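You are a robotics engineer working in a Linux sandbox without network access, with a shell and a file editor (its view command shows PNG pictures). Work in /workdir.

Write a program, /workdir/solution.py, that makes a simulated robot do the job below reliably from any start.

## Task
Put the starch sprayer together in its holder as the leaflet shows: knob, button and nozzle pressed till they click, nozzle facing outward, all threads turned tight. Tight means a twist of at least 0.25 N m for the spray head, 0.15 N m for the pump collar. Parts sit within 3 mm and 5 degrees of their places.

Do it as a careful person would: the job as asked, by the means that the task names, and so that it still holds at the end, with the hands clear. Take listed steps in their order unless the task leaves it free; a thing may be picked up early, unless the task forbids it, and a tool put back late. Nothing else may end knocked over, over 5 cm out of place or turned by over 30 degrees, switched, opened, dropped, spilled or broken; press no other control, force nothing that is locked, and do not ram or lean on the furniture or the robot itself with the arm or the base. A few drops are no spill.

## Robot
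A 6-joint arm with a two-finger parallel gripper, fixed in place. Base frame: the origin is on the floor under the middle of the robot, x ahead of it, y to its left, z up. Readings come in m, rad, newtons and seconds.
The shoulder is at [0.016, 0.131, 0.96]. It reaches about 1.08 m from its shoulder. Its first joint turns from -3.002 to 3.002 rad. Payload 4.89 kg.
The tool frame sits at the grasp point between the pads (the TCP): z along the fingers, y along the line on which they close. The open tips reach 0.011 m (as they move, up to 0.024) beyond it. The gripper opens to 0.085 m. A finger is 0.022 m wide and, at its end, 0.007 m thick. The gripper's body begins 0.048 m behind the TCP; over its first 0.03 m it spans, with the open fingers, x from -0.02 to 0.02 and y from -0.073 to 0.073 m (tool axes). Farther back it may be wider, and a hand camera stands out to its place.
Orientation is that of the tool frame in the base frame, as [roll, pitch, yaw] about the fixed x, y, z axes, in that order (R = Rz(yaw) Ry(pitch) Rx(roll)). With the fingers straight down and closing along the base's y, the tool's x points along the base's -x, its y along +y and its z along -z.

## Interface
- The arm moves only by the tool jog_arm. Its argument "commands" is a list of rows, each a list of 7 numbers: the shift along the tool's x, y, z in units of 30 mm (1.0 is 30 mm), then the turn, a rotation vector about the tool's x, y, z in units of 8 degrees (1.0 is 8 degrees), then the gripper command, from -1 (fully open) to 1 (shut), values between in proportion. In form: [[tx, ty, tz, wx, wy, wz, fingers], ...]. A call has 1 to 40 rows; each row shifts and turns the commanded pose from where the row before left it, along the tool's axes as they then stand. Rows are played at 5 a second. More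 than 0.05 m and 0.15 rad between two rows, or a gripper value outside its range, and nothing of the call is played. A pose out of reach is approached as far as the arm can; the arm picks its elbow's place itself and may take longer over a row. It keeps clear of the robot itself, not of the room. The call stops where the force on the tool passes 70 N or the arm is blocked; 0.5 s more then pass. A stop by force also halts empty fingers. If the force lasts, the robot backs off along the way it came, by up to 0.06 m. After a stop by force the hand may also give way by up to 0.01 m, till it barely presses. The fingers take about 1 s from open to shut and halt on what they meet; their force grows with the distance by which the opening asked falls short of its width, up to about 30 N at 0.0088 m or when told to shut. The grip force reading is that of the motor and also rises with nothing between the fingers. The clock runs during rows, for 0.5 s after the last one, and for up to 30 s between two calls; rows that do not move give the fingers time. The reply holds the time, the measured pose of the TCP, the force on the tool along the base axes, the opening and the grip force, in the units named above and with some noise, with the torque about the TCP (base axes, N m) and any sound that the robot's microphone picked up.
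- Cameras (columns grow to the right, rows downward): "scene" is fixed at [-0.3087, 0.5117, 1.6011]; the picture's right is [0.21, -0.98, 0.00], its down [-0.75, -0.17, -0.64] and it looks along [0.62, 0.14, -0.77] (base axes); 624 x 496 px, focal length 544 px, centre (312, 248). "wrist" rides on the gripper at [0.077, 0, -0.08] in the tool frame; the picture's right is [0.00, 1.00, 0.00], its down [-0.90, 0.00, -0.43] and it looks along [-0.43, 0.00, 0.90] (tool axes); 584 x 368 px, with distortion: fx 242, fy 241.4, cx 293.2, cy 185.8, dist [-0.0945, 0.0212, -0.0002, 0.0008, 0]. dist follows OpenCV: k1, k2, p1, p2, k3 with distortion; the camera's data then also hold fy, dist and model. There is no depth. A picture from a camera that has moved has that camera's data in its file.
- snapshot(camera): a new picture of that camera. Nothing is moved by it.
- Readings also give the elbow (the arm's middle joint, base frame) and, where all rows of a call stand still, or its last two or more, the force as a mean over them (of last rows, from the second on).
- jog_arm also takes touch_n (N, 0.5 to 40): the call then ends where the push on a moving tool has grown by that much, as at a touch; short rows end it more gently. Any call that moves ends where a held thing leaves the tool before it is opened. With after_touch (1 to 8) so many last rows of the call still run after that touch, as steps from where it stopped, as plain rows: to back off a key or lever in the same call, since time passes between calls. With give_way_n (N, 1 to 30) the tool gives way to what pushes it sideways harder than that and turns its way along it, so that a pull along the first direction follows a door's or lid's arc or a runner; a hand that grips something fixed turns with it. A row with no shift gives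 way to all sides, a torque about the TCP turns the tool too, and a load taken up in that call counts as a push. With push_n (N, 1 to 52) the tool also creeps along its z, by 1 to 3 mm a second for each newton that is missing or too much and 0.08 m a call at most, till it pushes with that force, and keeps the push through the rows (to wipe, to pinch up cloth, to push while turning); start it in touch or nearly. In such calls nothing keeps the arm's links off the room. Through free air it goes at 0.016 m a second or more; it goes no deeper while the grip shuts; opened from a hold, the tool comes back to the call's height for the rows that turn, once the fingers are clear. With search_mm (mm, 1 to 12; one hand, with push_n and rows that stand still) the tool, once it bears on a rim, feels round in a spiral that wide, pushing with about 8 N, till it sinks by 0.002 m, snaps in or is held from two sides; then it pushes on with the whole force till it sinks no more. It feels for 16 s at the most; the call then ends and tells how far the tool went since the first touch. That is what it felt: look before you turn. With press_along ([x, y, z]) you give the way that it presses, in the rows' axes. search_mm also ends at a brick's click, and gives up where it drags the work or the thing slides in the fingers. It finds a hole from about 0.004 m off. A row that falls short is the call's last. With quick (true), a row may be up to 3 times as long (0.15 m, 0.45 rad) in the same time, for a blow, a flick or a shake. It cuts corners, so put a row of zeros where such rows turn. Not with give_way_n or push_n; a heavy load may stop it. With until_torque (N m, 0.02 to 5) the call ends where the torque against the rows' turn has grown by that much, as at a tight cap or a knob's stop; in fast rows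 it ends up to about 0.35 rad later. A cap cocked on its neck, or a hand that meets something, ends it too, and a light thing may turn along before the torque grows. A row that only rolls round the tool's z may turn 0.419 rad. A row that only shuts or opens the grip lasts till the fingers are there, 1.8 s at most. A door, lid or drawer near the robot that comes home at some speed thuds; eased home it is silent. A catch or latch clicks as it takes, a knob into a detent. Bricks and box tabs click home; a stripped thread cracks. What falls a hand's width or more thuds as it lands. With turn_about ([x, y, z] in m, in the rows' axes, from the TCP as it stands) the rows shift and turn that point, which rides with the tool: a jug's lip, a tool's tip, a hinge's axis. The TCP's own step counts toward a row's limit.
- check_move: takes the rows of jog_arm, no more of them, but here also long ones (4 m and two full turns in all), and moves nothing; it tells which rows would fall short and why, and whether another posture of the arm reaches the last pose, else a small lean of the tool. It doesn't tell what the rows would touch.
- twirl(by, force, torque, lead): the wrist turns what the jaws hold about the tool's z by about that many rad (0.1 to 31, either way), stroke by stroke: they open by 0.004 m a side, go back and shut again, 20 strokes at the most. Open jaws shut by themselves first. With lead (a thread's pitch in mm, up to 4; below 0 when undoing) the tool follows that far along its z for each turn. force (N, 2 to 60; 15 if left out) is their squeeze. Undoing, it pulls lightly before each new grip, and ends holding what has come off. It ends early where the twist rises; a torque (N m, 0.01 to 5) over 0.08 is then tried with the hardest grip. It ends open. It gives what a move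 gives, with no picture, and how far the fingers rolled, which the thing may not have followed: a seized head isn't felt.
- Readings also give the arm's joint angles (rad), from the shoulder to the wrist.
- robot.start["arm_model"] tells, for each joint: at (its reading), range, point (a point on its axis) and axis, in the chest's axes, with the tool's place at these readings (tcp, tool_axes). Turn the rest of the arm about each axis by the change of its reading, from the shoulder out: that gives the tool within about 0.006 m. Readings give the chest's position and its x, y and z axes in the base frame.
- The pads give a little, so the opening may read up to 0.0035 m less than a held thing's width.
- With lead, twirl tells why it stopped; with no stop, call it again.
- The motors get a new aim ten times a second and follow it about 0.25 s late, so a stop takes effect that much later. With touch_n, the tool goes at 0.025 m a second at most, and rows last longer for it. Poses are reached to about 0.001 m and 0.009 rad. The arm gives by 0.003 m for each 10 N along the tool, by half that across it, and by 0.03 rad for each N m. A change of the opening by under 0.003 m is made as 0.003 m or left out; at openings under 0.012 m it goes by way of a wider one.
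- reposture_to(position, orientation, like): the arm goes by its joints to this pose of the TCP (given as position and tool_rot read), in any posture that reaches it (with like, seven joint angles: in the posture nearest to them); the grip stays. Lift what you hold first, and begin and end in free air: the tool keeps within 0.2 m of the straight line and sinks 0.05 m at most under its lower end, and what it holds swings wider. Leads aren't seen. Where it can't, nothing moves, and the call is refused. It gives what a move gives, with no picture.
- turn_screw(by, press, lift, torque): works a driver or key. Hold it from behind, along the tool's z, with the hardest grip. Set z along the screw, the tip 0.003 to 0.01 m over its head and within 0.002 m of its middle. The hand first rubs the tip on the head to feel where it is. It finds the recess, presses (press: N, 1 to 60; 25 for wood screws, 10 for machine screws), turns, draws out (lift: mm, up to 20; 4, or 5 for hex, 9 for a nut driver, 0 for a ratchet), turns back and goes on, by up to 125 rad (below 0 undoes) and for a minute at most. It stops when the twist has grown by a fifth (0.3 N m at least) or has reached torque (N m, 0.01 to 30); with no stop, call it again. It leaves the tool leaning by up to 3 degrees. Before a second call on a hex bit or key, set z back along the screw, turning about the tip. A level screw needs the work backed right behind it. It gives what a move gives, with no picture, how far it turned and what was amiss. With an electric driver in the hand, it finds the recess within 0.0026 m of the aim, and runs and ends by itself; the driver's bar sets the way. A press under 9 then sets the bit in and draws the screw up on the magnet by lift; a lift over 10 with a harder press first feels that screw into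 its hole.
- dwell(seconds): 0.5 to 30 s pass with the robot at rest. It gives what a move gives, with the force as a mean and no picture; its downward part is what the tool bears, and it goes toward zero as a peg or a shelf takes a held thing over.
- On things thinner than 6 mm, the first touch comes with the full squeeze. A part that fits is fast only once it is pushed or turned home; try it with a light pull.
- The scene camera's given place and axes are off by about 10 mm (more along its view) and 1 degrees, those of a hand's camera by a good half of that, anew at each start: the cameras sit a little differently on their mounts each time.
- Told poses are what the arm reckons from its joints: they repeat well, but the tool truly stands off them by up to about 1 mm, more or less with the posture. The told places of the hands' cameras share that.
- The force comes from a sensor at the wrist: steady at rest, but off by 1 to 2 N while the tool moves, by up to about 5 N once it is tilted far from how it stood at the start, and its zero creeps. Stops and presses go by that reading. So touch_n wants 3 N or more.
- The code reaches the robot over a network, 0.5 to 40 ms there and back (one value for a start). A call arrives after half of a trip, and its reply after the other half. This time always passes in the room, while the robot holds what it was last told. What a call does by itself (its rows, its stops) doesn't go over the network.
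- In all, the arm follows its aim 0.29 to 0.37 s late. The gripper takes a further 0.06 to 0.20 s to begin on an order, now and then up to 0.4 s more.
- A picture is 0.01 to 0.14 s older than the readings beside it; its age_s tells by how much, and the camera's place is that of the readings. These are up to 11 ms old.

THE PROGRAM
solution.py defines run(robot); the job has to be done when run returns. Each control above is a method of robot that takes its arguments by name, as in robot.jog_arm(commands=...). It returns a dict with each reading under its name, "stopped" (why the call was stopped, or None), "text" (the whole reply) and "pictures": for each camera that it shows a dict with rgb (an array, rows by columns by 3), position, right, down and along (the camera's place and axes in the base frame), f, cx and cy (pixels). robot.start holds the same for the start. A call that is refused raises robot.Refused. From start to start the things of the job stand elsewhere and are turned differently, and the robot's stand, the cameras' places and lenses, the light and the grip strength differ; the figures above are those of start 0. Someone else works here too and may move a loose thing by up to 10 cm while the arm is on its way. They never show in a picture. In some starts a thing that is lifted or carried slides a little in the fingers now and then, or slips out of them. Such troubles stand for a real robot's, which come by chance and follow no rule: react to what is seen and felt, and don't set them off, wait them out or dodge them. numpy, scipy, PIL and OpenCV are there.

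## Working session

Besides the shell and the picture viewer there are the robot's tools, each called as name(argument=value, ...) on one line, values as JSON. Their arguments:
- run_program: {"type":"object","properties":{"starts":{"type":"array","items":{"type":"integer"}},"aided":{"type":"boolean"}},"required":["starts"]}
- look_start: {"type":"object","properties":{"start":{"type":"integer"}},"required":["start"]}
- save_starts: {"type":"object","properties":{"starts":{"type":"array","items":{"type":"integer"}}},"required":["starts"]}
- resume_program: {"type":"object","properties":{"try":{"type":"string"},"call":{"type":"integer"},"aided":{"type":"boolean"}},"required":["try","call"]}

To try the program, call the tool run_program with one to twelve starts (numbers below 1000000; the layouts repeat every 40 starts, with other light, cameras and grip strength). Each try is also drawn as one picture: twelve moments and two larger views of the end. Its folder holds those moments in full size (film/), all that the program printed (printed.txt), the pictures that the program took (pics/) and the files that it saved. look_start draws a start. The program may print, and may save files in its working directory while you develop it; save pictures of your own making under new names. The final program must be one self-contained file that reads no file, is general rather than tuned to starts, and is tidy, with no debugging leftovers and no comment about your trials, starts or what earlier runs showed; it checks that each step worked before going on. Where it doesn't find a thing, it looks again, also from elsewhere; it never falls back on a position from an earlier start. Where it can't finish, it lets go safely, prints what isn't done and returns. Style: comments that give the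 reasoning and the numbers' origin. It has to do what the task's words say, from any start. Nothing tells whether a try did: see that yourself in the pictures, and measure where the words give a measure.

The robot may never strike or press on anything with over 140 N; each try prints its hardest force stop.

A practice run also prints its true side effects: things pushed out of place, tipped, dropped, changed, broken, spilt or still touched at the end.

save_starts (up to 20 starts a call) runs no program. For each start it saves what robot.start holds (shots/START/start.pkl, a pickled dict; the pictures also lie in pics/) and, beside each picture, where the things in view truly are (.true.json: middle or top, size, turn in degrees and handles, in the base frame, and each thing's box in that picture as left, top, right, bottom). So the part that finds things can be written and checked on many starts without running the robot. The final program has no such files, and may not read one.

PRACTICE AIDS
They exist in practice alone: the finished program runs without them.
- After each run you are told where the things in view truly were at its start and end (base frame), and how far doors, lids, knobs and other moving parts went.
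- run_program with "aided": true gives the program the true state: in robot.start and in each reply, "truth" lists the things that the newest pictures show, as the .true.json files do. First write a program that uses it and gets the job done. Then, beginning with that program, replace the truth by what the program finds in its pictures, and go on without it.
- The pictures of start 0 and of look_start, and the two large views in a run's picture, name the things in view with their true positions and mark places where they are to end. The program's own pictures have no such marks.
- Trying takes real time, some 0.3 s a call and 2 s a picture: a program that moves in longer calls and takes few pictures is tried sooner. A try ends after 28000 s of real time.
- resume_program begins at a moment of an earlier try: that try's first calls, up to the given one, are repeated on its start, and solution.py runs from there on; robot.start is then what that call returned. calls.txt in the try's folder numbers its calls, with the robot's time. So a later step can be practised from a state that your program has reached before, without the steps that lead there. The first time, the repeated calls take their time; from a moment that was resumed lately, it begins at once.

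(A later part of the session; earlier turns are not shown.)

```bash
cd /workdir; cat src/50_finding.py src/60_cell.py
```

```text
# ---------------------------------------------------------------- finding things

def ramp(value, zero, one):
    return np.clip((value - zero) / (one - zero), 0, 1)


def peaks(scores, places, apart, count):
    """Indices of the highest scores above zero whose places lie well apart."""
    scores, found = scores.copy(), []
    while len(found) < count and scores.max(initial=0) > 0:
        found.append(np.argmax(scores))
        scores[length(places - places[found[-1]]) < apart] = 0
    return found


def climb(score, poses, spread, rounds, settle=lambda poses: poses):
    """Random search: keeps the best poses and tries others around them, ever nearer.
    `spread` is in mm along and degrees about the frame's axes."""
    random = np.random.default_rng(1)
    for k in range(rounds):
        best = np.resize(poses[np.argsort(-score(poses))[:12]], (300, 4, 4))
        jolt = random.normal(size=(300, 6)) * spread * 0.65 ** k
        jolt[:12] = 0
        poses = settle(pose(best[:, :3, 3] + jolt[:, :3], jolt[:, 3:] * DEG) @ pose(-best[:, :3, 3]) @ best)
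    return poses[np.argmax(score(poses))]


def find_bench(view, reach, turn, height):
    """How well the fixture's edges match the view, and its pose, sought within `reach` mm and `turn` degrees.

    Whatever the light's cast, the wooden stands are browner than the table round them and than the bottle."""
    red, green, blue = cv2.split(view.rgb)
    brown = cv2.GaussianBlur(ramp(np.minimum(red - green, green - blue) / (red + 20), 0, 0.3), (0, 0), 2)
    around = np.column_stack(grid(np.arange(-220, 190, 45.0), np.arange(-200, 170, 45.0), [0]))
    around = np.vstack([around[FIXTURE.distance(around) > 20], np.tile([0, 0, 75], (12, 1))])
    wood = FIXTURE.filling(40)

    def colour(poses):
        inside, outside = (view.read(brown, view.project(carry(poses, points))).mean(-1) for points in (wood, around))
        return inside - outside

    def score(poses):
        return colour(poses) + rough_match(LANDMARKS, poses, view, 12)

    x, y, turn = grid(*[np.arange(-reach, reach + 1, 20.0)] * 2, np.arange(-turn, turn + 1, 10) * DEG)
    places = np.column_stack([x, y, 0 * x + height])
    shown = view.sees(places, [])
    poses = pose(places[shown], np.outer(turn[shown], UP))
    found = []
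    for k in peaks(colour(poses), carry(poses, np.array([[-150.0, 0, 0], [0, 0, 0]])).reshape(-1, 6), 70, 12):
        T = climb(score, poses[k:k + 1], (12, 12, 0, 0, 0, 6), 7)
        T = fit(LANDMARKS, T, [view], [(BOTTLE, T)], (10, 10, 10, 1, 1, 3), (3, 2, 1.5, 1))
        share, count = edge_support(LANDMARKS, T, [view], [(BOTTLE, T)])
        found.append((share * min(1, count / 300), stood(T, height)))
    return max(found, key=lambda candidate: candidate[0])


def evidence(part, view):
    """How much each pixel looks like the part (0 to 1). The views are balanced so that the table reads 128."""
    if part not in view.evidence:
        hue, saturation, value = cv2.split(cv2.cvtColor(view.rgb / 128, cv2.COLOR_RGB2HSV))
        if part.hue:
            middle, width = part.hue
            like = np.exp(-0.5 * (wrap((hue - middle) * DEG) / (width * DEG)) ** 2) * ramp(saturation, 0.2, 0.45)
        elif part is COLLAR:
            like = ramp(value, 0.6, 0.4) * ramp(saturation, 0.45, 0.25)
        else:  # grey like the table: only light and shade set it off
            around = cv2.medianBlur(np.uint8(np.clip(100 * value, 1, 255)), 41) / 100
            like = ramp(np.abs(value / around - 1), 0.03, 0.25) * ramp(saturation, 0.45, 0.25)
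        view.evidence[part] = cv2.GaussianBlur(np.float32(like), (0, 0), 1)
    return view.evidence[part]


def colour_support(part, T, views, things):
    """The share of the part's visible body that has its colour."""
    body = carry(T, part.flesh)
    marks = [view.read(evidence(part, view), view.project(body[view.sees(body, things)])) for view in views]
    return np.concatenate(marks).sum() / (sum(map(len, marks)) + 5)


def likeness(part, poses, views):
    """For many poses at once, how well the views show the part there by its colour and its edges."""
    step = length(part.high - part.low) / 12
    return sum((0.5 * view.read(evidence(part, view), view.project(carry(poses, part.flesh))).mean(-1)
                + rough_match(part, poses, view, step) for view in views), np.zeros(len(poses)))


def likely_spots(part, views, things, heights, count):
    """Points over the bench, well apart, at which the views agree on the part's colour."""
    spots = np.column_stack(grid(np.arange(-450, 297, 5.0), np.arange(-405, 270, 5.0), heights))
    pixels = [view.project(spots) for view in views]
    marks = np.array([view.read(evidence(part, view) * view.open, p) for view, p in zip(views, pixels)])
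    worth = marks.sum(0) > 0.8
    spots, marks, seen = spots[worth], marks[:, worth], []
    for view in views:
        behind = view.eye + (spots - view.eye) * view.eye[2] / (view.eye[2] - spots[:, 2:] + 1e-9)
        seen.append(view.sees(spots if part.hue else behind, things))  # grey shows only against the bare table
    score = np.sum(marks * seen, 0) / (np.sum(seen, 0) + 1)
    return spots[peaks(score - 0.15, spots[:, :2], 25, count)]


def pose_at(part, spot, views, things, upright):
    """The pose that best explains the views, given that some bit of the part is at the spot."""
    views = sorted((v for v in views if v.sees(spot[None], things)[0]), key=lambda v: length(v.eye - spot))[:4]

    def score(poses):
        return likeness(part, poses @ pose(-part.middle), views)

    def settle(poses):
        lowest = carry(poses, part.skin - part.middle)[..., 2].min(-1)
        poses[:, 2, 3] -= lowest * (lowest < 6)
        return poses

    random = np.random.default_rng(2)
    count = 300 if upright else 2500
    turns = about("z", random.uniform(-np.pi, np.pi, count))
    if not upright:
        turns = turns @ about("y", np.arccos(random.uniform(-1.2, 1.2, count).clip(-1, 1))) @ turns[::-1]
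    poses = pose(spot) @ turns @ pose(part.middle - random.choice(part.flesh, count))
    if upright:
        poses[:, 2, 3] = part.middle[2] + part.stands
        T = climb(score, poses, (5, 5, 0, 0, 0, 20), 4)
    else:
        T = climb(score, settle(poses), (5, 5, 3, 15, 15, 15), 6, settle)
    return T @ pose(-part.middle)


def white_balance(views):
    """Gains that make the grey table read 128 in each channel."""
    table = np.column_stack(grid(np.arange(-250, 280, 15.0), np.arange(-380, 180, 15.0), [0]))
    things = [(FIXTURE, HERE), (BOTTLE, HERE)]
    return 128 / np.median(np.vstack([v.read(v.rgb, v.project(table[v.sees(table, things)])) for v in views]), 0)


def find_leaflet(views, things):
    """The leaflet leans at the back of the bench, a little differently each time."""
    x, y, turn = grid(np.arange(-60, 100, 5.0), np.arange(150, 260, 4.0), np.arange(-9, 9.1, 1) * DEG)
    poses = pose(np.column_stack([x, y, 0 * x]), np.outer(turn, UP))
    T = poses[np.argmax(sum(rough_match(LEAFLET, poses, view, 30) for view in views))]
    return fit(LEAFLET, T, views, things, (10, 10, 0.01, 0.01, 0.01, 2), (3, 2, 1.5, 1))


# ---------------------------------------------------------------- looking and moving about

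def standing(x, y, z, towards, tilt=0):
    """Tool pose with the fingers down and the camera towards that bearing; a positive tilt lowers the camera."""
    return pose((x, y, z), towards * DEG * UP) @ DOWN @ about("y", -tilt * DEG)


# Together the high views show every corner of the bench past the rack and the bottle. The low ones, with their
# slant, pin the camera's mount down.
HIGH_VIEWS = [standing(*v) for v in ((0, -170, 250, -90), (-40, 40, 250, -90), (110, 100, 230, 0, -18),
                                     (120, -90, 240, -20, -5), (-150, -60, 240, -170, 10), (-110, 110, 250, 160, -10))]
LOW_VIEWS = [standing(*v) for v in ((-50, -30, 165, -150, -25), (0, 30, 175, -90, 25), (10, -40, 170, -60, -25))]
HOME = standing(-40, -20, 280, -90)
OVER_ALL = 125  # clears the tallest loose part, wherever it may stand
PLAUSIBLE = 0.2  # edge support times colour support: true matches give over 0.3, chance ones rarely over 0.2


class Cell:
    """What is known of the bench, and the ways to look at it and move over it."""

    def __init__(self, robot):
        self.robot, self.arm = robot, Arm(robot)
        self.mount, self.gain = HERE, 1.0
        self.places = {FIXTURE: HERE, BOTTLE: HERE, ROOM: HERE, LEAFLET: pose((20, 170, 0))}
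        self.done = []  # the parts that are fitted
        self.unsure = set()  # parts that may lie any way up
        self.views = []  # since anything last changed on the bench
        self.held, self.grip, self.width = None, HERE, 0.0  # the part in the hand, its pose there, the opening on it
        self.random = np.random.default_rng(0)

    def things(self, *but):
        return [(shape, T) for shape, T in self.places.items() if shape not in but]

    def loose(self):
        return [part for part in PARTS if part not in self.done and part is not self.held]

    # -- moving

    def route(self, goal):
        """Stops on a clear way to the goal: straight up, across, and straight down."""
        arm, start, things = self.arm, self.arm.tool, self.things()
        load = carry(self.grip, self.held.skin) if self.held else np.zeros((0, 3))
        reach = np.vstack([hand_balls(arm.opening)[0], load])
        hang = max(T[2, 3] - carry(T, reach)[:, 2].min() for T in (start, goal))
        least = min(4, *arm.gap(np.array([start, goal]), arm.opening, things, load)) - 1

        def cost(stops):
            poses = np.concatenate([arm.between(a, b, 10, 0.08) for a, b in zip([start] + stops, stops)])
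            gaps = arm.gap(poses, arm.opening, things, load)
            return len(poses) + np.sum((15 - gaps).clip(min=0) ** 2) / 10 + 1e6 * (gaps.min() < least)

        def plain():
            for height in OVER_ALL + hang + np.array([0, 35, 80, 130]):
                a, b = (raised(T, max(0, height - T[2, 3])) for T in (start, goal))
                across = pose(b[:3, 3] - a[:3, 3])
                yield from ([a, *via, b, goal] for via in ([], [across @ a], [inverse(across) @ b], [HOME]))

        def roundabout():  # near the end of its reach the arm can rise only by drawing in
            inward = unit(carry(inverse(arm.bench), SHOULDER[None])[0] * (1, 1, 0))
            for k in range(80):
                a, b = (pose(self.random.choice([0, 40, 90]) * inward + self.random.uniform(0, 180) * UP) @ T
                        for T in (start, goal))
                via = standing(*self.random.uniform((-200, -300, OVER_ALL + hang, -180, -40), (150, 80, 380, 180, 40)))
                yield [a, via, b, goal]

        for ways in (plain, roundabout):
            options = list(ways())
            costs = [cost(stops) for stops in options]
            if min(costs) < 1e6:
                return options[np.argmin(costs)]
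        return None

    def slipped(self):
        """Raises if the jaws have closed in on where the held part was."""
        if self.held and self.arm.opening < self.width - 0.5 * SQUEEZE:
            part, self.held = self.held, None
            self.arm.note(self.robot.dwell(seconds=3))  # till it has stopped rolling
            self.views = []
            raise Trouble(f"the {part.name} left the fingers")

    def move(self, goal, step=40.0, **options):
        """Straight to the goal. False if a touch that was asked for ended the move."""
        for _ in range(4):
            arrived = self.arm.line(goal, step, **options)
            if "held thing" in self.arm.stopped:  # it may only have slid: see whether the jaws close in
                self.arm.shift((0, 0, 0), rest=4)
                self.slipped()
                continue
            self.slipped()
            if arrived or "touch_n" in options:
                return arrived
            break
        raise Trouble(f"the arm stopped: {self.arm.stopped}")

    def travel(self, goal):
        stops = self.route(goal)
        if stops is None:
            raise Trouble("no clear way for the arm")
        for stop in stops:
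            if length(stop[:3, 3] - self.arm.tool[:3, 3]) > 2 or angle_between(stop, self.arm.tool) > 1.5 * DEG:
                self.move(stop)

    def can_visit(self, T, margin):
        return self.arm.gap(T[None], self.arm.opening, self.things())[0] > margin and self.route(T) is not None

    # -- looking

    def picture(self):
        self.arm.shift((0, 0, 0), rest=1)  # a picture may be 0.14 s older than the pose told with it
        return self.robot.snapshot(camera="wrist")["pictures"]["wrist"], self.arm.told, self.arm.opening

    def view(self, picture, told, opening):
        back = inverse(self.arm.bench)
        return View(picture, back @ camera_pose(picture) @ self.mount, back @ told, opening, self.gain)

    def look(self):
        return self.view(*self.picture())

    def tour(self, poses, margin):
        """Pictures from those of the poses that the arm can take."""
        pictures = []
        for T in poses:
            if self.can_visit(T, margin):
                self.travel(T)
                pictures.append(self.picture())
        return pictures

    def anywhere(self, count):
        low, high = (-330, -300, 150, -180, -30), (200, 130, 280, 180, 40)
        return [standing(*self.random.uniform(low, high)) for _ in range(count)]

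    def look_closely(self, points, count, *but):
        """Views of the points from near by, past everything else and from well different sides."""
        arm, centre = self.arm, (points.min(0) + points.max(0)) / 2
        arm.jaws(WIDEST)
        spots = np.array([(25, 0, 40), (35, 65, 40), (35, -65, 40), (15, 0, 80), (25, 90, 80), (25, -90, 80),
                          (10, 0, 140), (10, 110, 160), (10, -110, 160)])  # in the tool frame, clear of the fingers
        turns = np.array([standing(0, 0, 0, towards, tilt) for towards in range(0, 360, 20) for tilt in (-25, 0, 25)])
        poses = (pose(centre) @ turns[:, None] @ pose(-spots)).reshape(-1, 4, 4)
        poses = poses[arm.gap(poses, WIDEST, self.things()) > 12]
        eyes = carry(poses, LENS_AT[None])[:, 0]
        points = self.random.choice(points, 12)
        hidden = np.any([shape.hides(T, np.tile(points, (len(eyes), 1)), np.repeat(eyes, 12, 0))
                         for shape, T in self.things(*but)], 0).reshape(-1, 12).mean(1)
        size = np.ptp(points, axis=0).max()
        cost = 8 * hidden + np.abs(length(eyes - centre) - max(125, 1.4 * size)) / 50
        views = []
        while len(views) < count and cost.min(initial=np.inf) < np.inf:
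            k = np.argmin(cost + 0.4 * np.abs(arm.joints(poses) - arm.joints(arm.tool)).sum(1))
            cost[k] = np.inf
            if self.route(poses[k]) is not None:
                self.travel(poses[k])
                views.append(self.look())
                apart = np.arccos(np.clip(unit(eyes - centre) @ unit(eyes[k] - centre), -1, 1))
                cost += 6 * ramp(apart, 55 * DEG, 0)
        if not views:
            raise Trouble("no place to look from")
        self.views += views
        return views

    # -- the bench

    def find_the_bench(self):
        """Places the bench frame by the scene camera, and then more nearly by the hand camera."""
        arm, picture = self.arm, self.robot.start["pictures"]["scene"]
        for _ in range(4):
            support, bench = find_bench(View(picture, camera_pose(picture)), 1100, 180, TABLE)
            if support > 0.5:  # true matches give 0.6 to 0.9, chance ones about 0.4
                break
            # The arm may be in the way. Towards its own stand and upward it meets nothing.
            out = arm.told[:3, 3] * (1, 1, 0)
            arm.shift(40 * UP - unit(out) * np.clip(length(out) - 380, 0, 120) + 70 * np.cross(UP, unit(out)))
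            picture = self.robot.snapshot(camera="scene")["pictures"]["scene"]
        else:
            raise Trouble("the holder is not in view")
        arm.bench = bench
        # The scene camera may be 70 mm out, so the hand turns only once it is well away from the wall.
        arm.shift(HOME[:3, 3] - arm.tool[:3, 3])
        arm.jaws(WIDEST)
        for T in (HOME, along("y", -60) @ HOME, along("x", -60) @ HOME):
            self.move(T)
            support, bench = find_bench(self.look(), 120, 10, 0)
            if support > 0.45:
                arm.bench = arm.bench @ bench
                return
        raise Trouble("the holder is not where the scene camera showed it")

    def calibrate(self):
        """Finds the hand camera's seat and the bench frame to about 0.5 mm, the light's cast and the leaflet."""
        pictures = self.tour(HIGH_VIEWS, 20)
        for more in (LOW_VIEWS, self.anywhere(6), self.anywhere(6)):
            self.mount = calibrate([picture for picture, _, _ in pictures])
            for extra in (more, []):
                views = [self.view(*p) for p in pictures]
                T, seat = fit_mount(LANDMARKS, HERE, views, [(BOTTLE, HERE)], (5, 4, 3, 2, 1.5, 1, 0.7, 0.7))
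                support = edge_support(LANDMARKS, T, views, [(BOTTLE, T)])[0]
                self.mount, self.arm.bench = self.mount @ seat, self.arm.bench @ stood(T, T[2, 3])
                pictures += self.tour(extra, 12)
            if support > 0.6:  # a true fit gives about 0.8
                break
        else:
            raise Trouble("the hand camera's pictures do not agree")
        self.gain = white_balance([self.view(*p) for p in pictures])
        self.views = [self.view(*p) for p in pictures]
        self.places[LEAFLET] = find_leaflet(self.views, self.things(LEAFLET, ROOM))

    # -- the parts

    def quality(self, part, T, views):
        things = self.things(part)
        return edge_support(part, T, views, things)[0] * colour_support(part, T, views, things)

    def settled(self, part, T, views):
        """The pose fitted to the views. If that stands on the bench or on the part's stand, it does so exactly."""
        things = self.things(part)
        if len(views) > 1:
            T = fit(part, T, views, things, (3, 3, 3, 8, 8, 8))
        if part is RING and lean(T) > 90 * DEG:  # it is the same either way up
            T = T @ pose(2 * RING.middle) @ DOWN
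        for height in {0, part.stands}:
            if lean(T) < 9 * DEG and abs(T[2, 3] - height) < 2.5:
                return fit(part, stood(T, height), views, things, (3, 3, 0.01, 0.01, 0.01, 8), (3, 2, 1.5, 1, 1, 0.7))
        return T if len(views) > 1 else fit(part, T, views, things, (1, 1, 0.3, 1, 1, 2))

    def search(self, part, upright):
        """Looks for the part in the views so far and notes the best place, if that is plausible."""
        heights = [part.stands + 0.8 * part.high[2]] if upright else [5, 13, 25, 40, 82, 95, 125, 160]
        things, found = self.things(part), []
        for spot in likely_spots(part, self.views, things, heights, 3 if part.hue else 8):
            T = self.settled(part, pose_at(part, spot, self.views, things, upright), self.views)
            found.append((self.quality(part, T, self.views), T))
            if found[-1][0] > 2 * PLAUSIBLE:
                break
        quality, T = max(found, key=lambda candidate: candidate[0], default=(0, None))
        if quality > (1.4 if upright else 0.7) * PLAUSIBLE:  # a closer look follows on a find in any other pose
            self.places[part] = T
            if not upright:
                self.unsure.add(part)

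    def take_stock(self, needed, upright=False):
        """Checks all loose parts from above and looks for those that have gone, longest for the needed one."""
        for attempt in range(4):
            if attempt or len(self.views) < 5:
                self.arm.jaws(WIDEST)
                self.views += [self.view(*p) for p in self.tour(self.anywhere(6) if attempt else HIGH_VIEWS, 12)]
            for part in self.loose():
                if part in self.places and self.gone(part, self.views):
                    del self.places[part]
            # The plainest parts first: once known, they no longer mislead the search for the others.
            for standing_only in (True, False)[not upright:]:
                for part in (TUBE, HEAD, KNOB, RING, COLLAR, NOZZLE, BUTTON, BARREL, PLUNGER):
                    if part in self.loose() and part not in self.places:
                        self.search(part, standing_only)
            if all(part in self.places for part in needed):
                return

    def gone(self, part, views):
        """Whether the views show the part's place well, but not the part."""
        T, things = self.places[part], self.things(part)
        views = [v for v in views if v.sees(carry(T, part.flesh), things).mean() > 0.5]
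        return bool(views) and self.quality(part, self.settled(part, T, views), views) < 0.7 * PLAUSIBLE

    def track_bottle(self, views):
        """The bottle has play in its holder. Follows it, with what is fitted, by its rim or by the head."""
        anchor, shape = (HEAD, HEAD) if HEAD in self.done else (BOTTLE, RIM)
        was = self.places[anchor]
        T = fit(shape, was, views, self.things(anchor), (2, 2, 1, 0.3, 0.3, 3 * (anchor is HEAD) + 0.01))
        for thing in [BOTTLE] + self.done:
            self.places[thing] = T @ inverse(was) @ self.places[thing]

    def inspect(self, part):
        """Measures the part's pose from close by; raises if it is not there."""
        if part not in self.places:
            self.take_stock([part])
            if part not in self.places:
                raise Trouble(f"the {part.name} is nowhere to be seen")
        T = self.places[part]
        points = carry(T, part.skin)
        on_bottle = points[:, 2].max() > 110 and np.hypot(*T[:2, 3]) < 80
        if on_bottle:
            points = points[points[:, 2] > points[:, 2].max() - 25]  # the rest may be sunk in it
        views = self.look_closely(points, 3 if part in self.unsure else 2, part)
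        if on_bottle:
            self.track_bottle(views)
        options = [self.settled(part, T, views)]
        if part in self.unsure or self.quality(part, options[0], views) < 1.5 * PLAUSIBLE:
            other = pose_at(part, points.mean(0), views, self.things(part), False)
            ends = pose(part.middle) @ pose(turn=np.pi * np.eye(4, 3)) @ pose(-part.middle)  # and end for end
            options += [self.settled(part, guess, views) for guess in np.vstack([other @ ends, T @ ends[:3]])]
        qualities = [self.quality(part, option, views) for option in options]
        if max(qualities) < PLAUSIBLE:
            del self.places[part]
            raise Trouble(f"the {part.name} is not where it was thought to be")
        self.places[part] = options[np.argmax(qualities)]
        self.unsure.discard(part)
```

```bash
cd /workdir; cat src/70_plans.py src/80_job.py
```

```text
# ---------------------------------------------------------------- choosing how to take a part and put it down
# Costs have no unit: 1 is about as unwelcome as a 30 degree tilt of the hand, or 4 mm of room instead of plenty.

LIFT = 60  # with the way back along the fingers, enough to draw the plunger out of the rack


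@dataclass
class Grasp:
    tool: np.ndarray  # the tool's pose in the part's axes
    width: float
    opening: float  # of the jaws on the way in
    back: float  # the length of that way, along the fingers
    cost: float


@dataclass
class Goals:
    """Poses in which a part may be let go, what each costs, and from how high it has to be lowered there."""
    poses: np.ndarray
    costs: np.ndarray
    lowered: float


def squared(part, T):
    """A round part's pose spun so that its y axis lies level, or along the bench's if it stands on end."""
    if not part.round:
        return T
    return T @ about("z", np.arctan2(T[2, 1], T[2, 0]) if abs(T[2, 2]) < 0.999 else -heading(T) * np.sign(T[2, 2]))


def ways_to_hold(part, hold, T):
    """Tool poses in the part's axes for one hold on the part at T, cheapest first, and their costs."""
    side, tilt, bite, aside, flip = grid(np.multiply(hold.sides, DEG), np.arange(-180, 180, 10) * DEG,
                                         (3, 5, 8, 12), (0, -4, 4, -7.5, 7.5), (0, np.pi) if hold.shift else (0,))
    contact = about("z", side) @ pose((0, hold.shift, hold.height))
    G = (contact @ DOWN @ about("y", tilt) @ along("x", aside) @ along("z", bite - tip_reach(hold.width))
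         @ about("z", flip))
    slant, slope = lean(T @ G @ DOWN), np.abs((T @ G)[:, 2, 1])
    lever = length(((T @ contact)[:, :3, 3] - carry(T, part.middle[None]))[:, :2])
    costs = (np.abs(tilt) / (45 * DEG) + (np.abs(tilt) > DEG) + (slant / (35 * DEG)) ** 2 + 6 * slope + np.abs(bite - hold.bite) / 4
             + np.abs(aside) / 3 + lever / 25 + 0.5 * part.holds.index(hold))
    order = [k for k in np.argsort(costs, kind="stable") if slant[k] < 72 * DEG and slope[k] < 0.4]
    return G[order], costs[order]


def strain(arm, tools):
    """The cost of a wrist near the end of its roll."""
    return 2 * ramp(np.abs(arm.joints(tools)[..., 5]), 2.6, 3)


def workable(up):
    """Whether, with "up" lying like this in the tool's axes, the fingers neither point up nor close from below."""
    return (up[..., 2] < 0.1) & (np.abs(up[..., 1]) < 0.4)


def placing(arm, grip, width, goals, things):
    """The cheapest way to bring a part, held at `grip` in the tool frame, to one of the goals:
    its cost, the tool's pose there and the opening that lets go. None if there is none."""
    tools = goals.poses @ inverse(grip)
    slant = lean(tools @ DOWN)
    costs = goals.costs + (slant / (45 * DEG)) ** 2 + strain(arm, tools)
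    costs += 0.15 * np.abs(arm.joints(tools) - arm.joints(arm.tool)).sum(1)
    costs[~workable(tools[:, 2, :3])] = np.inf
    opening = width + 7
    checks = [(tools, width, 0.3, 0), (tools, opening, 0.3, 1), (raised(tools, goals.lowered / 2), width, 2, 1),
              (raised(tools, goals.lowered), width, 4, 1), (tools @ along("z", -30), opening, 4, 1)]
    for poses, jaws, least, weight in checks:
        left = np.flatnonzero(costs < np.inf)
        if not len(left):
            return None
        gaps = arm.gap(poses[left], jaws, things)
        costs[left] += np.where(gaps > least, weight * 2 / (np.abs(gaps) + 1), np.inf)
    best = np.argmin(costs)
    return (costs[best], tools[best], opening) if costs[best] < np.inf else None


def way_in_costs(arm, part, T, G, width, openings, back, things):
    """For each of the openings, what it costs to reach each of the grasps G, close on the part and lift it out."""
    centres, radii = hand_balls(width)
    fine = clearance(carry(G, centres), radii, [(part, HERE)]) > -1.3
    fine[fine] = arm.gap(T @ G[fine], width, things) > 1
    stages = ((0, 0), (10, 0), (back, 0), (back, 30), (back, LIFT))  # back along the fingers, then up
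    tools = np.array([raised(T @ G[fine] @ along("z", -out), up) for out, up in stages])
    load = clearance(carry(tools @ inverse(G[fine]), part.skin), 0, things)
    free = load.min(0) > load[0].clip(max=0) - 1.5  # it may touch whatever it stands on or in
    gaps = np.zeros((len(openings), len(G)))
    fine[fine] = free
    for k, opening in enumerate(openings):
        gaps[k, fine] = arm.gap(tools[:, free], opening, things + [(part, T)]).min(0)
    return np.where(gaps > 1, 4 / gaps.clip(min=1) + strain(arm, T @ G), np.inf)


def choose_grasp(arm, part, T, goals, things):
    """A cheap grasp on the part at T from which it can be brought to one of the goals, or None."""
    best, enough, ends = None, np.inf, {}
    for back, hold in ((back, hold) for back in (25, 80) for hold in part.holds):
        if best and best.back < back:
            break
        G, costs = ways_to_hold(part, hold, T)
        fits = workable(goals.poses[:, 2, :3] @ G[:, :3, :3]).any(1)
        G, costs = G[fits], costs[fits]
        for first in range(0, len(G), 72):
            if costs[first] > enough:
                break
            batch, openings = slice(first, first + 72), hold.width + np.array([18, 11, 6])
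            options = costs[batch] + way_in_costs(arm, part, T, G[batch], hold.width, openings, back, things)
            for k in np.argsort(options.min(0))[:12]:
                cost, tool = options[:, k].min(), G[first + k]
                if cost > (best.cost if best else 1e9):
                    break
                key = np.round(inverse(tool)[:3, 2 * part.round:] + 0.001, 1).tobytes()  # a round part's spin is free
                if key not in ends:
                    ends[key] = placing(arm, inverse(tool), hold.width, goals, things)
                end = ends[key]
                if end and (not best or cost + end[0] < best.cost):
                    best = Grasp(tool, hold.width, openings[np.argmin(options[:, k])], back, cost + end[0])
                    enough = costs[first + k] + 0.4 * (best.cost - costs[first + k])  # others will hardly do better
    return best


def seat(step, places):
    """Where the step's part belongs. The head starts 5 degrees round, since tight is just over two turns on."""
    x, y, z = carry(places[step.onto], np.array([step.mouth]))[0]
    turn = {HEAD: 5 * DEG, NOZZLE: heading(places[step.onto])}.get(step.part, 0)
    return pose((x, y, z - step.depth), turn * UP)


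def seat_goals(step, places):
    lowest = 0 if step.clicks else step.rests
    height, spin = grid(np.linspace(lowest, step.loose, 14 if step.loose > lowest else 1),
                        np.arange(0, 360, 15) * DEG if step.part.round else [0])
    return Goals(raised(seat(step, places), height) @ about("z", spin), (0.6 if step.clicks else 0.2) * height,
                 step.depth + 15)


def bench_goals(part, tip, things):
    """Poses, tipped by this angle, at the roomiest spots of the bench's free front."""
    spots = np.column_stack(grid(np.arange(-160, 161, 20.0), np.arange(-330, -129, 20.0), [20]))
    room = clearance(spots[:, None], 0, [(shape, T) for shape, T in things if shape is not ROOM], 130)
    spots = spots[peaks(room - length(spots - (0, -220, 20)) / 10 + 50, spots, 90, 2)]
    turn, spin = grid(np.arange(0, 360, 20) * DEG, np.arange(0, 360, 10) * DEG if np.sin(tip) > 0.5 else [0])
    poses = (pose(spots)[:, None] @ about("z", turn) @ about("y", tip) @ about("z", spin) @ pose(-part.middle))
    poses = poses.reshape(-1, 4, 4)
    poses = raised(poses, -carry(poses, part.skin)[..., 2].min(1))
    height = carry(poses, part.middle[None])[:, 0, 2]
    return Goals(poses, (height - height.min()) / 4, 30)  # the lower it lies, the surer it stays


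# ---------------------------------------------------------------- the job

class Job(Cell):
    def __init__(self, robot):
        super().__init__(robot)
        self.fast = set()  # parts whose click was heard or whose tightness was felt

    # -- handling

    def approach(self, goal, step):
        """The last stretch, gently. False if the hand or its load touched something."""
        return self.move(goal, step, touch_n=5)

    def back_off(self, distance=30):
        self.arm.shift(-distance * self.arm.tool[:3, 2], step=15)

    def pick(self, part, grasp):
        arm = self.arm
        self.travel(self.places[part] @ grasp.tool @ along("z", -grasp.back))
        arm.jaws(grasp.opening)
        # Someone may have moved it while the arm was on its way.
        T, view = self.places[part], self.look()
        if view.sees(carry(T, part.flesh), self.things(part)).mean() > 0.5:
            seen = self.settled(part, T, [view])
            if self.quality(part, seen, [view]) < 0.7 * PLAUSIBLE or length(seen[:3, 3] - T[:3, 3]) > 5:
                self.views = []
                raise Trouble(f"the {part.name} is not under the hand as expected")
            T = self.places[part] = pose((seen[:3, 3] - T[:3, 3]) * (1, 1, 0)) @ T
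        tool = T @ grasp.tool
        self.move(tool @ along("z", 5 - grasp.back))
        self.views = []
        if not self.approach(tool, 5) and length(tool[:3, 3] - arm.tool[:3, 3]) > 1.5:
            self.back_off(grasp.back)
            raise Trouble(f"the fingers met something on their way to the {part.name}")
        arm.jaws(max(0, grasp.width - SQUEEZE - 1))
        if not -4.5 < arm.opening - grasp.width < 2:  # the pads give by up to 3.5 mm
            width = arm.opening
            arm.jaws(grasp.opening)
            self.back_off(grasp.back)
            self.unsure.add(part)
            raise Trouble(f"the jaws shut to {width:.0f} mm on the {part.name}, not to {grasp.width:.0f} mm")
        self.held, self.width = part, arm.opening
        self.grip = inverse(arm.tool) @ self.places.pop(part)
        self.grip[1, 3] = inverse(grasp.tool)[1, 3]  # closing has centred it
        self.move(tool @ along("z", -grasp.back), 12)
        self.move(raised(tool @ along("z", -grasp.back), LIFT), 20)

    def check_grip(self):
        """Measures how the part sits in the hand: it may have slid along the pads or swung between them."""
        part, view, tool = self.held, self.look(), self.arm.tool
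        pivot = tool @ along("z", tip_reach(self.width) - 5)
        x, z, swing = grid(np.arange(-6, 7, 2.0), np.arange(-4, 13, 2.0), np.r_[-12:13:3, -90:91:7.5] * DEG)
        poses = pivot @ pose(np.column_stack([x, 0 * x, z])) @ about("y", swing) @ inverse(pivot) @ tool @ self.grip
        guess = poses[np.argmax(likeness(part, poses, [view]))]
        slack = (2, 0.3, 2, 1, 4, 1 if part.round else 4)
        options = [fit(part, T, [view], [], slack, (3, 2, 1.5, 1, 1, 0.7), tool) for T in (tool @ self.grip, guess)]
        plain, slid = (edge_support(part, T, [view], [])[0] for T in options)
        self.grip = inverse(tool) @ options[int(slid > plain + 0.06)]

    def over(self, goals):
        """Brings the held part over the best of the goals. Gives the tool's pose there and the opening to let go."""
        part, plan = self.held, None
        for again in (False, True):
            plan = placing(self.arm, self.grip, self.width, goals, self.things())
            if plan is None:
                raise Trouble(f"as it sits in the hand, the {part.name} can't be put there")
            goal = plan[1] @ self.grip
            above = raised(plan[1], goals.lowered - max(0, goal[2, 3] - goals.poses[:, 2, 3].min()))
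            if again and angle_between(above, self.arm.tool) < 20 * DEG:
                self.move(above)
            else:
                self.travel(above)
            if not again:
                self.check_grip()
        return plan[1:]

    def let_go(self, opening):
        part, self.held = self.held, None
        self.places[part] = self.arm.tool @ self.grip
        self.arm.jaws(opening)
        self.back_off()
        self.views = []

    def put_down(self, goals):
        part = self.held
        tool, opening = self.over(goals)
        self.move(raised(tool, 10))
        self.approach(raised(tool, -1), 2)
        self.let_go(opening)
        self.unsure.add(part)

    def restage(self, part, may_clear=True):
        """Puts a part down where there is room, as near upright as it can be brought; or clears what is in its way."""
        T, things = self.places[part], self.things(part)
        for tip in (0, 90 * DEG, 180 * DEG):
            goals = bench_goals(part, tip, things)
            grasp = choose_grasp(self.arm, part, T, goals, things)
            if grasp:
                print(f"moving the {part.name} to a free spot")
                self.pick(part, grasp)
                self.put_down(goals)
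                return
        neighbours = [other for other in self.loose() if other in self.places and other is not part and may_clear]
        for other in sorted(neighbours, key=lambda other: length(self.places[other][:3, 3] - T[:3, 3]))[:3]:
            things = self.things(part, other)
            if choose_grasp(self.arm, part, T, bench_goals(part, min(lean(T), 90 * DEG), things), things):
                self.inspect(other)
                return self.restage(other, False)
        raise Trouble(f"the hand can't get at the {part.name}")

    def make_room(self):
        """The head, once on, overhangs the holder. Moves away the parts that it would shield."""
        built = {shape: T for shape, T in self.places.items() if shape not in self.loose()}
        for step in STEPS[len(self.done):]:
            T = self.places.get(step.part)
            if HEAD in built and T is not None and length(T[:2, 3]) < 140:
                grasp = choose_grasp(self.arm, step.part, T, seat_goals(step, built), list(built.items()))
                if grasp is None or grasp.cost > 7:
                    self.inspect(step.part)
                    self.restage(step.part)
            built[step.part] = seat(step, built)

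    # -- fitting

    def push(self, limit, floor, zero):
        """Presses down in small steps till there is a click, `limit` newtons are reached or the tool is down at
        `floor`; then takes the load off again, so that the arm doesn't spring forward. True if it clicked."""
        arm, clicks = self.arm, self.arm.clicks
        while arm.clicks == clicks and arm.force[2] - zero < limit and arm.tool[2, 3] > floor:
            arm.shift(-1.5 * UP, rest=2)
        arm.shift(UP * max(0.5, arm.force[2] - zero - 2) / STIFFNESS, rest=2)
        return arm.clicks > clicks

    def insert(self, step):
        """Lowers the held part into its place. If it catches on the rim, tries again a little to each side."""
        arm, part = self.arm, step.part
        tool, opening = self.over(seat_goals(step, self.places))
        end = (tool @ self.grip)[2, 3] - seat(step, self.places)[2, 3]  # how far over its seat it is to be let go
        clear = step.depth - end + 3
        arm.shift((0, 0, 0), rest=3)
        zero, clicks = arm.force[2], arm.clicks
        sides = [(0, 0)] + [(radius, k * 2 * np.pi / count) for radius, count in ((1.3, 5), (2.6, 8)) for k in range(count)]
        for radius, bearing in sides:
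            aim = pose((radius * np.cos(bearing), radius * np.sin(bearing), 0)) @ tool
            for _ in range(2):  # the joints stop up to a millimetre short; the second go takes that out
                self.move(raised(aim, clear), 8)
            self.approach(raised(aim, max(-1, step.rests - end - 2)), 1.5 if step.clicks else 3)
            short = arm.tool[2, 3] - tool[2, 3] + end  # of the seat
            if short < max(end, step.rests) + 2.5 or arm.clicks > clicks:
                break
            arm.shift(UP * (clear + end - short + 2), step=8)
        else:
            raise Trouble(f"the {part.name} catches {short:.0f} mm over its seat")
        if step.clicks:
            if arm.clicks > clicks or self.push(30, tool[2, 3] - (4 if end < 1 else 1), zero):
                self.fast.add(part)
        else:
            arm.shift(UP * max(0, arm.force[2] - zero - 1) / STIFFNESS)
        self.let_go(opening)
        self.places[part] = raised(seat(step, self.places), step.rests * (part not in self.fast and not step.clicks))

    def from_above(self, point, opening, beyond):
        """Brings the open or shut fingertips straight down to just over the point; gives the tool's pose at it."""
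        tools = pose(point + UP * tip_reach(beyond)) @ about("z", np.arange(0, 360, 10) * DEG) @ DOWN
        gaps = self.arm.gap(raised(tools, 2), opening, self.things())
        tool = tools[np.argmin(np.abs(self.arm.joints(tools)[:, 5]) + 20 / gaps.clip(min=0.01))]
        self.arm.jaws(opening)
        self.travel(raised(tool, 25))
        return tool

    def screw(self, step):
        arm, part, hold = self.arm, step.part, step.part.holds[0]
        T = self.places[part]
        tool = self.from_above(carry(T, np.array([[0, 0, hold.height - hold.bite]]))[0], hold.width + 12, hold.width)
        self.move(raised(tool, 20))
        if self.approach(tool, 5):
            for _ in range(3):
                arm.twirl(by=2 * np.pi * (step.rests / step.pitch + 0.5), force=20, torque=step.torque, lead=step.pitch)
                if "torque" in arm.stopped:
                    self.fast.add(part)
                    break
            self.places[part] = raised(T, seat(step, self.places)[2, 3] - T[2, 3])
        arm.jaws(hold.width + 14)
        self.back_off()

    def press(self, step):
        """Presses a part that is already started with the shut fingertips."""
        arm, part = self.arm, step.part
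        tool = self.from_above(carry(self.places[part], np.array([[0, 0, part.high[2]]]))[0], 0, 0)
        self.move(raised(tool, 6))
        arm.shift((0, 0, 0), rest=3)
        zero = arm.force[2]
        self.approach(raised(tool, -1), 1.5)
        if self.push(38 if step.clicks else 10, tool[2, 3] - step.depth - 4, zero):
            self.fast.add(part)
        self.back_off()
        self.places[part] = raised(self.places[part], seat(step, self.places)[2, 3] - self.places[part][2, 3])

    def misfit(self, step):
        """How far the part is from its seat: sideways at the mouth, upward, and its lean."""
        T, home = self.places[step.part], seat(step, self.places)
        mouth = np.array([[0, 0, min(step.depth, step.part.high[2])]])
        off = (carry(T, mouth) - carry(home, mouth))[0]
        return length(off[:2]), off[2], lean(T)

    def advance(self, step):
        """Looks at the step's part and does the next thing that it needs. True once it is fitted."""
        part = step.part
        self.inspect(part)
        aside, high, tilt = self.misfit(step)
        if aside < 4 and -4 < high < max(step.rests, step.loose) + 3 and tilt < 15 * DEG:
            needs_force = step.clicks or step.pitch
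            if (part in self.fast or not needs_force) and aside < 3 and abs(high) < 2.5 and tilt < 6 * DEG:
                self.places[part] = raised(self.places[part], -high)
                return True
            self.screw(step) if step.pitch else self.press(step)
            return False
        self.fast.discard(part)
        self.places[part] = squared(part, self.places[part])
        grasp = choose_grasp(self.arm, part, self.places[part], seat_goals(step, self.places), self.things(part))
        if grasp:
            self.pick(part, grasp)
            self.insert(step)
        else:
            self.restage(part)
        return False

    def recover(self, part):
        """After trouble: empties the hand gently and sees where everything is now."""
        if self.held:
            held = self.held
            for tip in (0, 90 * DEG, 180 * DEG):
                goals = bench_goals(held, tip, self.things())
                if placing(self.arm, self.grip, self.width, goals, self.things()):
                    self.put_down(goals)
                    break
        if part:
            self.take_stock([part])

    def fit_part(self, step):
        troubled = False
        for _ in range(16):
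            try:
                if troubled:
                    self.recover(step.part)
                    troubled = False
                if step.part is HEAD and length(self.places.get(HEAD, HOME)[:2, 3]) > 10:
                    self.make_room()
                if self.advance(step):
                    self.done.append(step.part)
                    print(f"the {step.part.name} is fitted")
                    return
            except Trouble as trouble:
                print(trouble)
                troubled = True
        raise Trouble(f"the {step.part.name} would not go home")

    def assemble(self):
        self.find_the_bench()
        self.calibrate()
        self.take_stock(PARTS, upright=True)
        self.track_bottle(self.look_closely(RIM.edges(HERE, UP * 500, 10)[0], 2, BOTTLE))
        for step in STEPS:
            self.fit_part(step)

    def finish(self):
        """Leaves the hand empty and clear."""
        try:
            self.recover(None)
            self.travel(HOME)
        except Trouble as trouble:
            print(trouble)


def run(robot):
    job = Job(robot)
    try:
        job.assemble()
    except (Trouble, robot.Refused) as trouble:
        print(trouble)
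    job.finish()
    missing = [part.name for part in PARTS if part not in job.done]
    print("not done: " + ", ".join(missing) if missing else "the sprayer is put together")
```

```bash
cd /workdir; cat dev/spy.py dev/y1.py dev/off.py
```

```text
# ======================= development harness (not part of the final program)
import pickle as _pk, time as _tm
class Spy:
    def __init__(s, robot):
        s._r = robot; s.start = robot.start; s.Refused = robot.Refused; s.last = robot.start; s.n = 0; s.log = []; s.tag = ''; s.calls = []
        s.keep(robot.start, 'start')
    def keep(s, r, tag):
        for cam, p in r.get('pictures', {}).items():
            s.log.append(dict(n=s.n, cam=cam, tag=tag, pic={k: v for k, v in p.items() if k != 'rgb'}, truth=r.get('truth'),
                              position=s.last['position'], tool_rot=s.last['tool_rot'], opening=s.last['opening']))
    def save(s):
        _pk.dump(s.log, open('log.pkl', 'wb')); _pk.dump(s.calls, open('calls.pkl', 'wb'))
    def __getattr__(s, name):
        f = getattr(s._r, name)
        def call(**kw):
            r = f(**kw); s.n += 1
            if 'position' in r: s.last = r
            s.calls.append((s.n, name, s.tag, {k: (v if k != 'commands' else len(v)) for k, v in kw.items()}, {k: v for k, v in r.items() if k not in ('pictures', 'text')}))
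            s.keep(r, s.tag)
            return r
        return call
def true_things(r): return {t['name']: t for t in r.get('truth') or []}
def true_bench(r):
    pl = true_things(r)['pump plunger']; T = pose(np.array(pl['centre']) * 1000, (0, 0, pl['yaw'] * DEG)) @ pose((150, -120, 0)); T[2, 3] = 740
    return T
def true_places(r, bench):
    out = {}
    for part in PARTS:
        t = true_things(r).get(part.name)
        if t and t['tilt'] < 3:
            T = inverse(bench) @ pose(np.array(t['centre']) * 1000, (0, 0, t['yaw'] * DEG))
            out[part] = T @ pose((dict([(HEAD, 5.5), (NOZZLE, -4.5)]).get(part, 0), 0, -part.middle[2]))
    return out
_LOG = open('dev.txt', 'w')
def _v(T): return ' '.join('%.1f' % x for x in np.r_[T[:3, 3], Rotation.from_matrix(T[:3, :3]).as_rotvec() / DEG])
def dlog(job, *a): print('[%d %.0fs cpu%.0f]' % (job.robot.n, job.robot.last.get('time_s', 0), _tm.process_time()), *a, file=_LOG, flush=True)
def _truth(job, part):
    for e in job.robot.log[::-1][:3]:
        t = {t['name']: t for t in e['truth'] or []}.get(part if isinstance(part, str) else part.name)
        if t and 'tilt' in t:
            c = carry(inverse(job.arm.bench), 1000 * np.array([t['centre']]))[0]
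            return c, t
    return None, None
def _vs(job, part, T):
    c, t = _truth(job, part)
    if c is None: return ''
    mid = part.middle + (dict([(HEAD, -5.5), (NOZZLE, 4.5)]).get(part, 0) - part.middle[0], 0, 0)
    return '| minus truth %s tilt %.0f/%s yaw %.0f/%.0f' % ((carry(T, mid[None])[0] - c).round(1), lean(T) / DEG, t['tilt'], heading(T) / DEG, wrap(t['yaw'] * DEG - heading(job.arm.bench)) / DEG)
def _wrap(cls, name, before=None, after=None):
    f = getattr(cls, name)
    def g(self, *a, **k):
        old = self.robot.tag; self.robot.tag = name + ' ' + ' '.join(getattr(getattr(x, 'part', x), 'name', '') for x in a[:1]) if name not in ('push',) else old
        if before: before(self, *a)
        try: r = f(self, *a, **k)
        except Trouble as t: dlog(self, name, 'TROUBLE', t); raise
        finally: self.robot.tag = old
        if after: after(self, r, *a)
        return r
    setattr(cls, name, g)
_wrap(Cell, 'find_the_bench', None, lambda j, r: dlog(j, 'bench', _v(j.arm.bench)))
_wrap(Cell, 'calibrate', None, lambda j, r: dlog(j, 'calibrated', _v(j.arm.bench), 'mount', _v(j.mount), 'leaflet', _v(j.places[LEAFLET]), 'gain', j.gain.round(2)))
_wrap(Cell, 'take_stock', None, lambda j, r, *a: dlog(j, 'stock', len(j.views), *['%s:%s' % (p.name.split()[1], '%.0f,%.0f,%.0f/%.0f' % (*j.places[p][:3, 3], lean(j.places[p]) / DEG) if p in j.places else 'LOST') for p in j.loose()]))
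_wrap(Cell, 'track_bottle', None, lambda j, r, *a: dlog(j, '  bottle', _v(j.places[BOTTLE]), 'true', np.round(_truth(j, 'starch bottle')[0] if _truth(j, 'starch bottle')[1] else 0, 1), *(['head', _v(j.places[HEAD])] if HEAD in j.done else [])))
_wrap(Cell, 'inspect', None, lambda j, r, p: dlog(j, 'inspect', p.name, _v(j.places[p]), 'q %.2f' % j.quality(p, j.places[p], j.views[-2:]), _vs(j, p, j.places[p])))
_wrap(Job, 'pick', lambda j, p, g: dlog(j, 'pick', p.name, 'tilt %.0f cost %.1f open %.0f w %.0f' % (lean(j.places[p] @ g.tool @ DOWN) / DEG, g.cost, g.opening, g.width)), lambda j, r, p, g: dlog(j, '  held', '%.1f' % j.width))
def _b(j): j._g = j.grip
_wrap(Job, 'check_grip', _b, lambda j, r: dlog(j, '  grip change', (carry(j.grip, j.held.middle[None]) - carry(j._g, j.held.middle[None]))[0].round(1), (Rotation.from_matrix((j.grip @ inverse(j._g))[:3, :3]).as_rotvec() / DEG).round(1), _vs(j, j.held, j.arm.tool @ j.grip)))
_wrap(Job, 'approach', None, lambda j, r, g, s: dlog(j, '  approach', r, (j.arm.tool[:3, 3] - g[:3, 3]).round(1), 'F', j.arm.force.round(1), *(['part', (j.arm.tool @ j.grip)[:3, 3].round(1)] if j.held else [])))
_wrap(Job, 'push', None, lambda j, r, *a: dlog(j, '  push', r, 'F', j.arm.force.round(1), *(['part', (j.arm.tool @ j.grip)[:3, 3].round(1)] if j.held else [])))
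for _n in ('insert', 'screw', 'press', 'restage', 'put_down', 'recover'): _wrap(Job, _n, lambda j, *a, _n=_n: dlog(j, _n), None)
_tw = Arm.twirl
def _twirl(s, **k):
    _tw(s, **k); print('   twirl', s.stopped, s.reply.get('fingers rolled'), s.reply.get('strokes'), s.reply.get('heard'), np.round(s.reply['wrist_torque'], 2), file=_LOG, flush=True)
Arm.twirl = _twirl
_look = Cell.look
def _look2(s):
    v = _look(s); s.robot.log[-1].update(camera=v.camera, tool=v.tool, gain=s.gain, places={getattr(k, 'name', n): T for n, (k, T) in enumerate(s.places.items())}, held=s.held and s.held.name, grip=s.grip); return v
Cell.look = _look2
_run = run
def run(robot):
    robot = Spy(robot)
    try: _run(robot)
    except Exception as e:
        import traceback; traceback.print_exc(file=_LOG); _LOG.flush(); print('CRASH', repr(e))
    finally: robot.save(); print('cpu %.0f s, %d calls, %d pictures' % (_tm.process_time(), robot.n, len(robot.log)))
"""offline helpers: load the sources and a run's pictures"""
import glob, pickle, json, time, sys, os
for _f in sorted(glob.glob('/workdir/src/*.py')): exec(compile(open(_f).read(), _f, 'exec'))
exec(open('/workdir/dev/spy.py').read())
sys.path.insert(0, '/workdir/dev'); from sheet import sheet
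np.set_printoptions(suppress=True, precision=2, linewidth=170)
I4 = np.eye(4)
def load_log(run):
    L = pickle.load(open(f'{run}/log.pkl', 'rb'))
    files = {c: sorted(glob.glob(f'{run}/pics/*_{c}.png'), key=lambda f: int(os.path.basename(f).split('_')[0])) for c in ('wrist', 'scene')}
    for e in L:
        e['pic']['rgb'] = cv2.imread(files[e['cam']].pop(0))[:, :, ::-1].copy()
        e['told'] = pose(1000 * np.array(e['position']), Rotation.from_euler('xyz', e['tool_rot']).as_rotvec())
    return L
def mk_view(e, bench, mount, gain=1.0):
    if e['cam'] == 'scene': return View(e['pic'], inverse(bench) @ camera_pose(e['pic']))
    return View(e['pic'], inverse(bench) @ camera_pose(e['pic']) @ mount, inverse(bench) @ e['told'], 1000 * e['opening'], gain)
def vec(T): return np.r_[T[:3, 3], Rotation.from_matrix(T[:3, :3]).as_rotvec() / DEG]
def overlay(view, items, things=(), centre=None, half=None, px=500, label='', step=1.5, col=(0, 255, 255)):
    im = np.uint8(view.rgb.clip(0, 255))[:, :, ::-1].copy()
    if centre is None: s = px / view.width; M = np.array([[s, 0, (s-1)/2], [0, s, (s-1)/2]]); size = (px, int(view.height * s))
    else:
        c = view.project(np.array(centre, float)); hp = half * view.matrix[0, 0] / length(centre - view.eye); s = px / (2 * hp)
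        M = np.array([[s, 0, px / 2 - s * c[0]], [0, s, px / 2 - s * c[1]]]); size = (px, px)
    im = cv2.warpAffine(im, M, size, flags=cv2.INTER_CUBIC)
    for shape, T in items:
        P, W = shape.edges(T, view.eye, step); P = P[length(W) > 0]; P = P[view.sees(P, [(shape, T)] + [t for t in things if t[0] is not shape])]
        for q in view.project(P) * s + M[:, 2]: cv2.circle(im, (int(q[0] * 16), int(q[1] * 16)), 10, col, -1, cv2.LINE_AA, 4)
    cv2.putText(im, label, (5, 15), 0, 0.5, (0, 255, 0), 1)
    return im

def dimfit(make, x0, data, reaches=(2, 1.5, 1, 1, 0.7, 0.7), slack=2.0, free=None, step=1.5):
    """data: list of [T, views, things]; fits the dimensions x and (by `free` slack) each pose"""
    x = np.array(x0, float); ch = np.zeros(len(x) + 6 * len(data))
    for reach in reaches:
        S = make(*x); D = [make(*(x + 1e-3 * np.eye(len(x))[k])) for k in range(len(x))]; rows = []
        for i, (T, views, things) in enumerate(data):
            for v in views:
                P, W = S.edges(T, v.eye, step); seen = v.sees(P, [(S, T)] + things) & (length(W) > 0)
                if not seen.any(): continue
                px, n = v.normals(P[seen], W[seen]); off, clear = v.edge_near(px, n, reach)
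                push = np.column_stack([dot(v.project(P[seen] + 0.1 * k) - px, n) / 0.1 for k in np.eye(3)])
                J = np.zeros((len(px), len(ch)))
                for k, d in enumerate(D):
                    Q = d.edges(T, v.eye, step)[0]
                    if Q.shape == P.shape: J[:, k] = dot((Q - P)[seen], push) / 1e-3
                J[:, len(x) + 6 * i:len(x) + 6 * i + 6] = pose_slopes(P[seen], push, T); rows.append((J, off, clear))
        st = best_step(rows, reach, np.r_[np.full(len(x), slack), np.tile(free if free is not None else [1e-3] * 6, len(data))], ch); ch += st; x += st[:len(x)]
        for i, d in enumerate(data): s6 = st[len(x) + 6 * i:][:6]; d[0] = d[0] @ pose(s6[:3], s6[3:] * DEG)
    return x
def calibrated(run):
    """log, mount, bench for an aided run whose first pictures are the survey"""
    L = load_log(run); f = f'{run}/cal.pkl'
    if not os.path.exists(f):
        W = [e for e in L if e['tag'] == 'survey']; mount = calibrate([e['pic'] for e in W]); b = true_bench(L[0])
        T, seat = fit_mount(LANDMARKS, I4, [mk_view(e, b, mount) for e in W], [(BOTTLE, I4)], (3, 2, 1.5, 1, .7, .7))
        pickle.dump((mount @ seat, b @ pose(T[:3, 3], (0, 0, heading(T)))), open(f, 'wb'))
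    return (L, *pickle.load(open(f, 'rb')))
def survey_views(run, tag='survey'):
    L, mount, bench = calibrated(run); W = [e for e in L if e['tag'] == tag]
    V = [mk_view(e, bench, mount) for e in W]; g = white_balance(V)
    P = {}
    for e in L[:12]: P.update(true_places(e, bench))
    return [mk_view(e, bench, mount, g) for e in W], P, (L, mount, bench, g)
```

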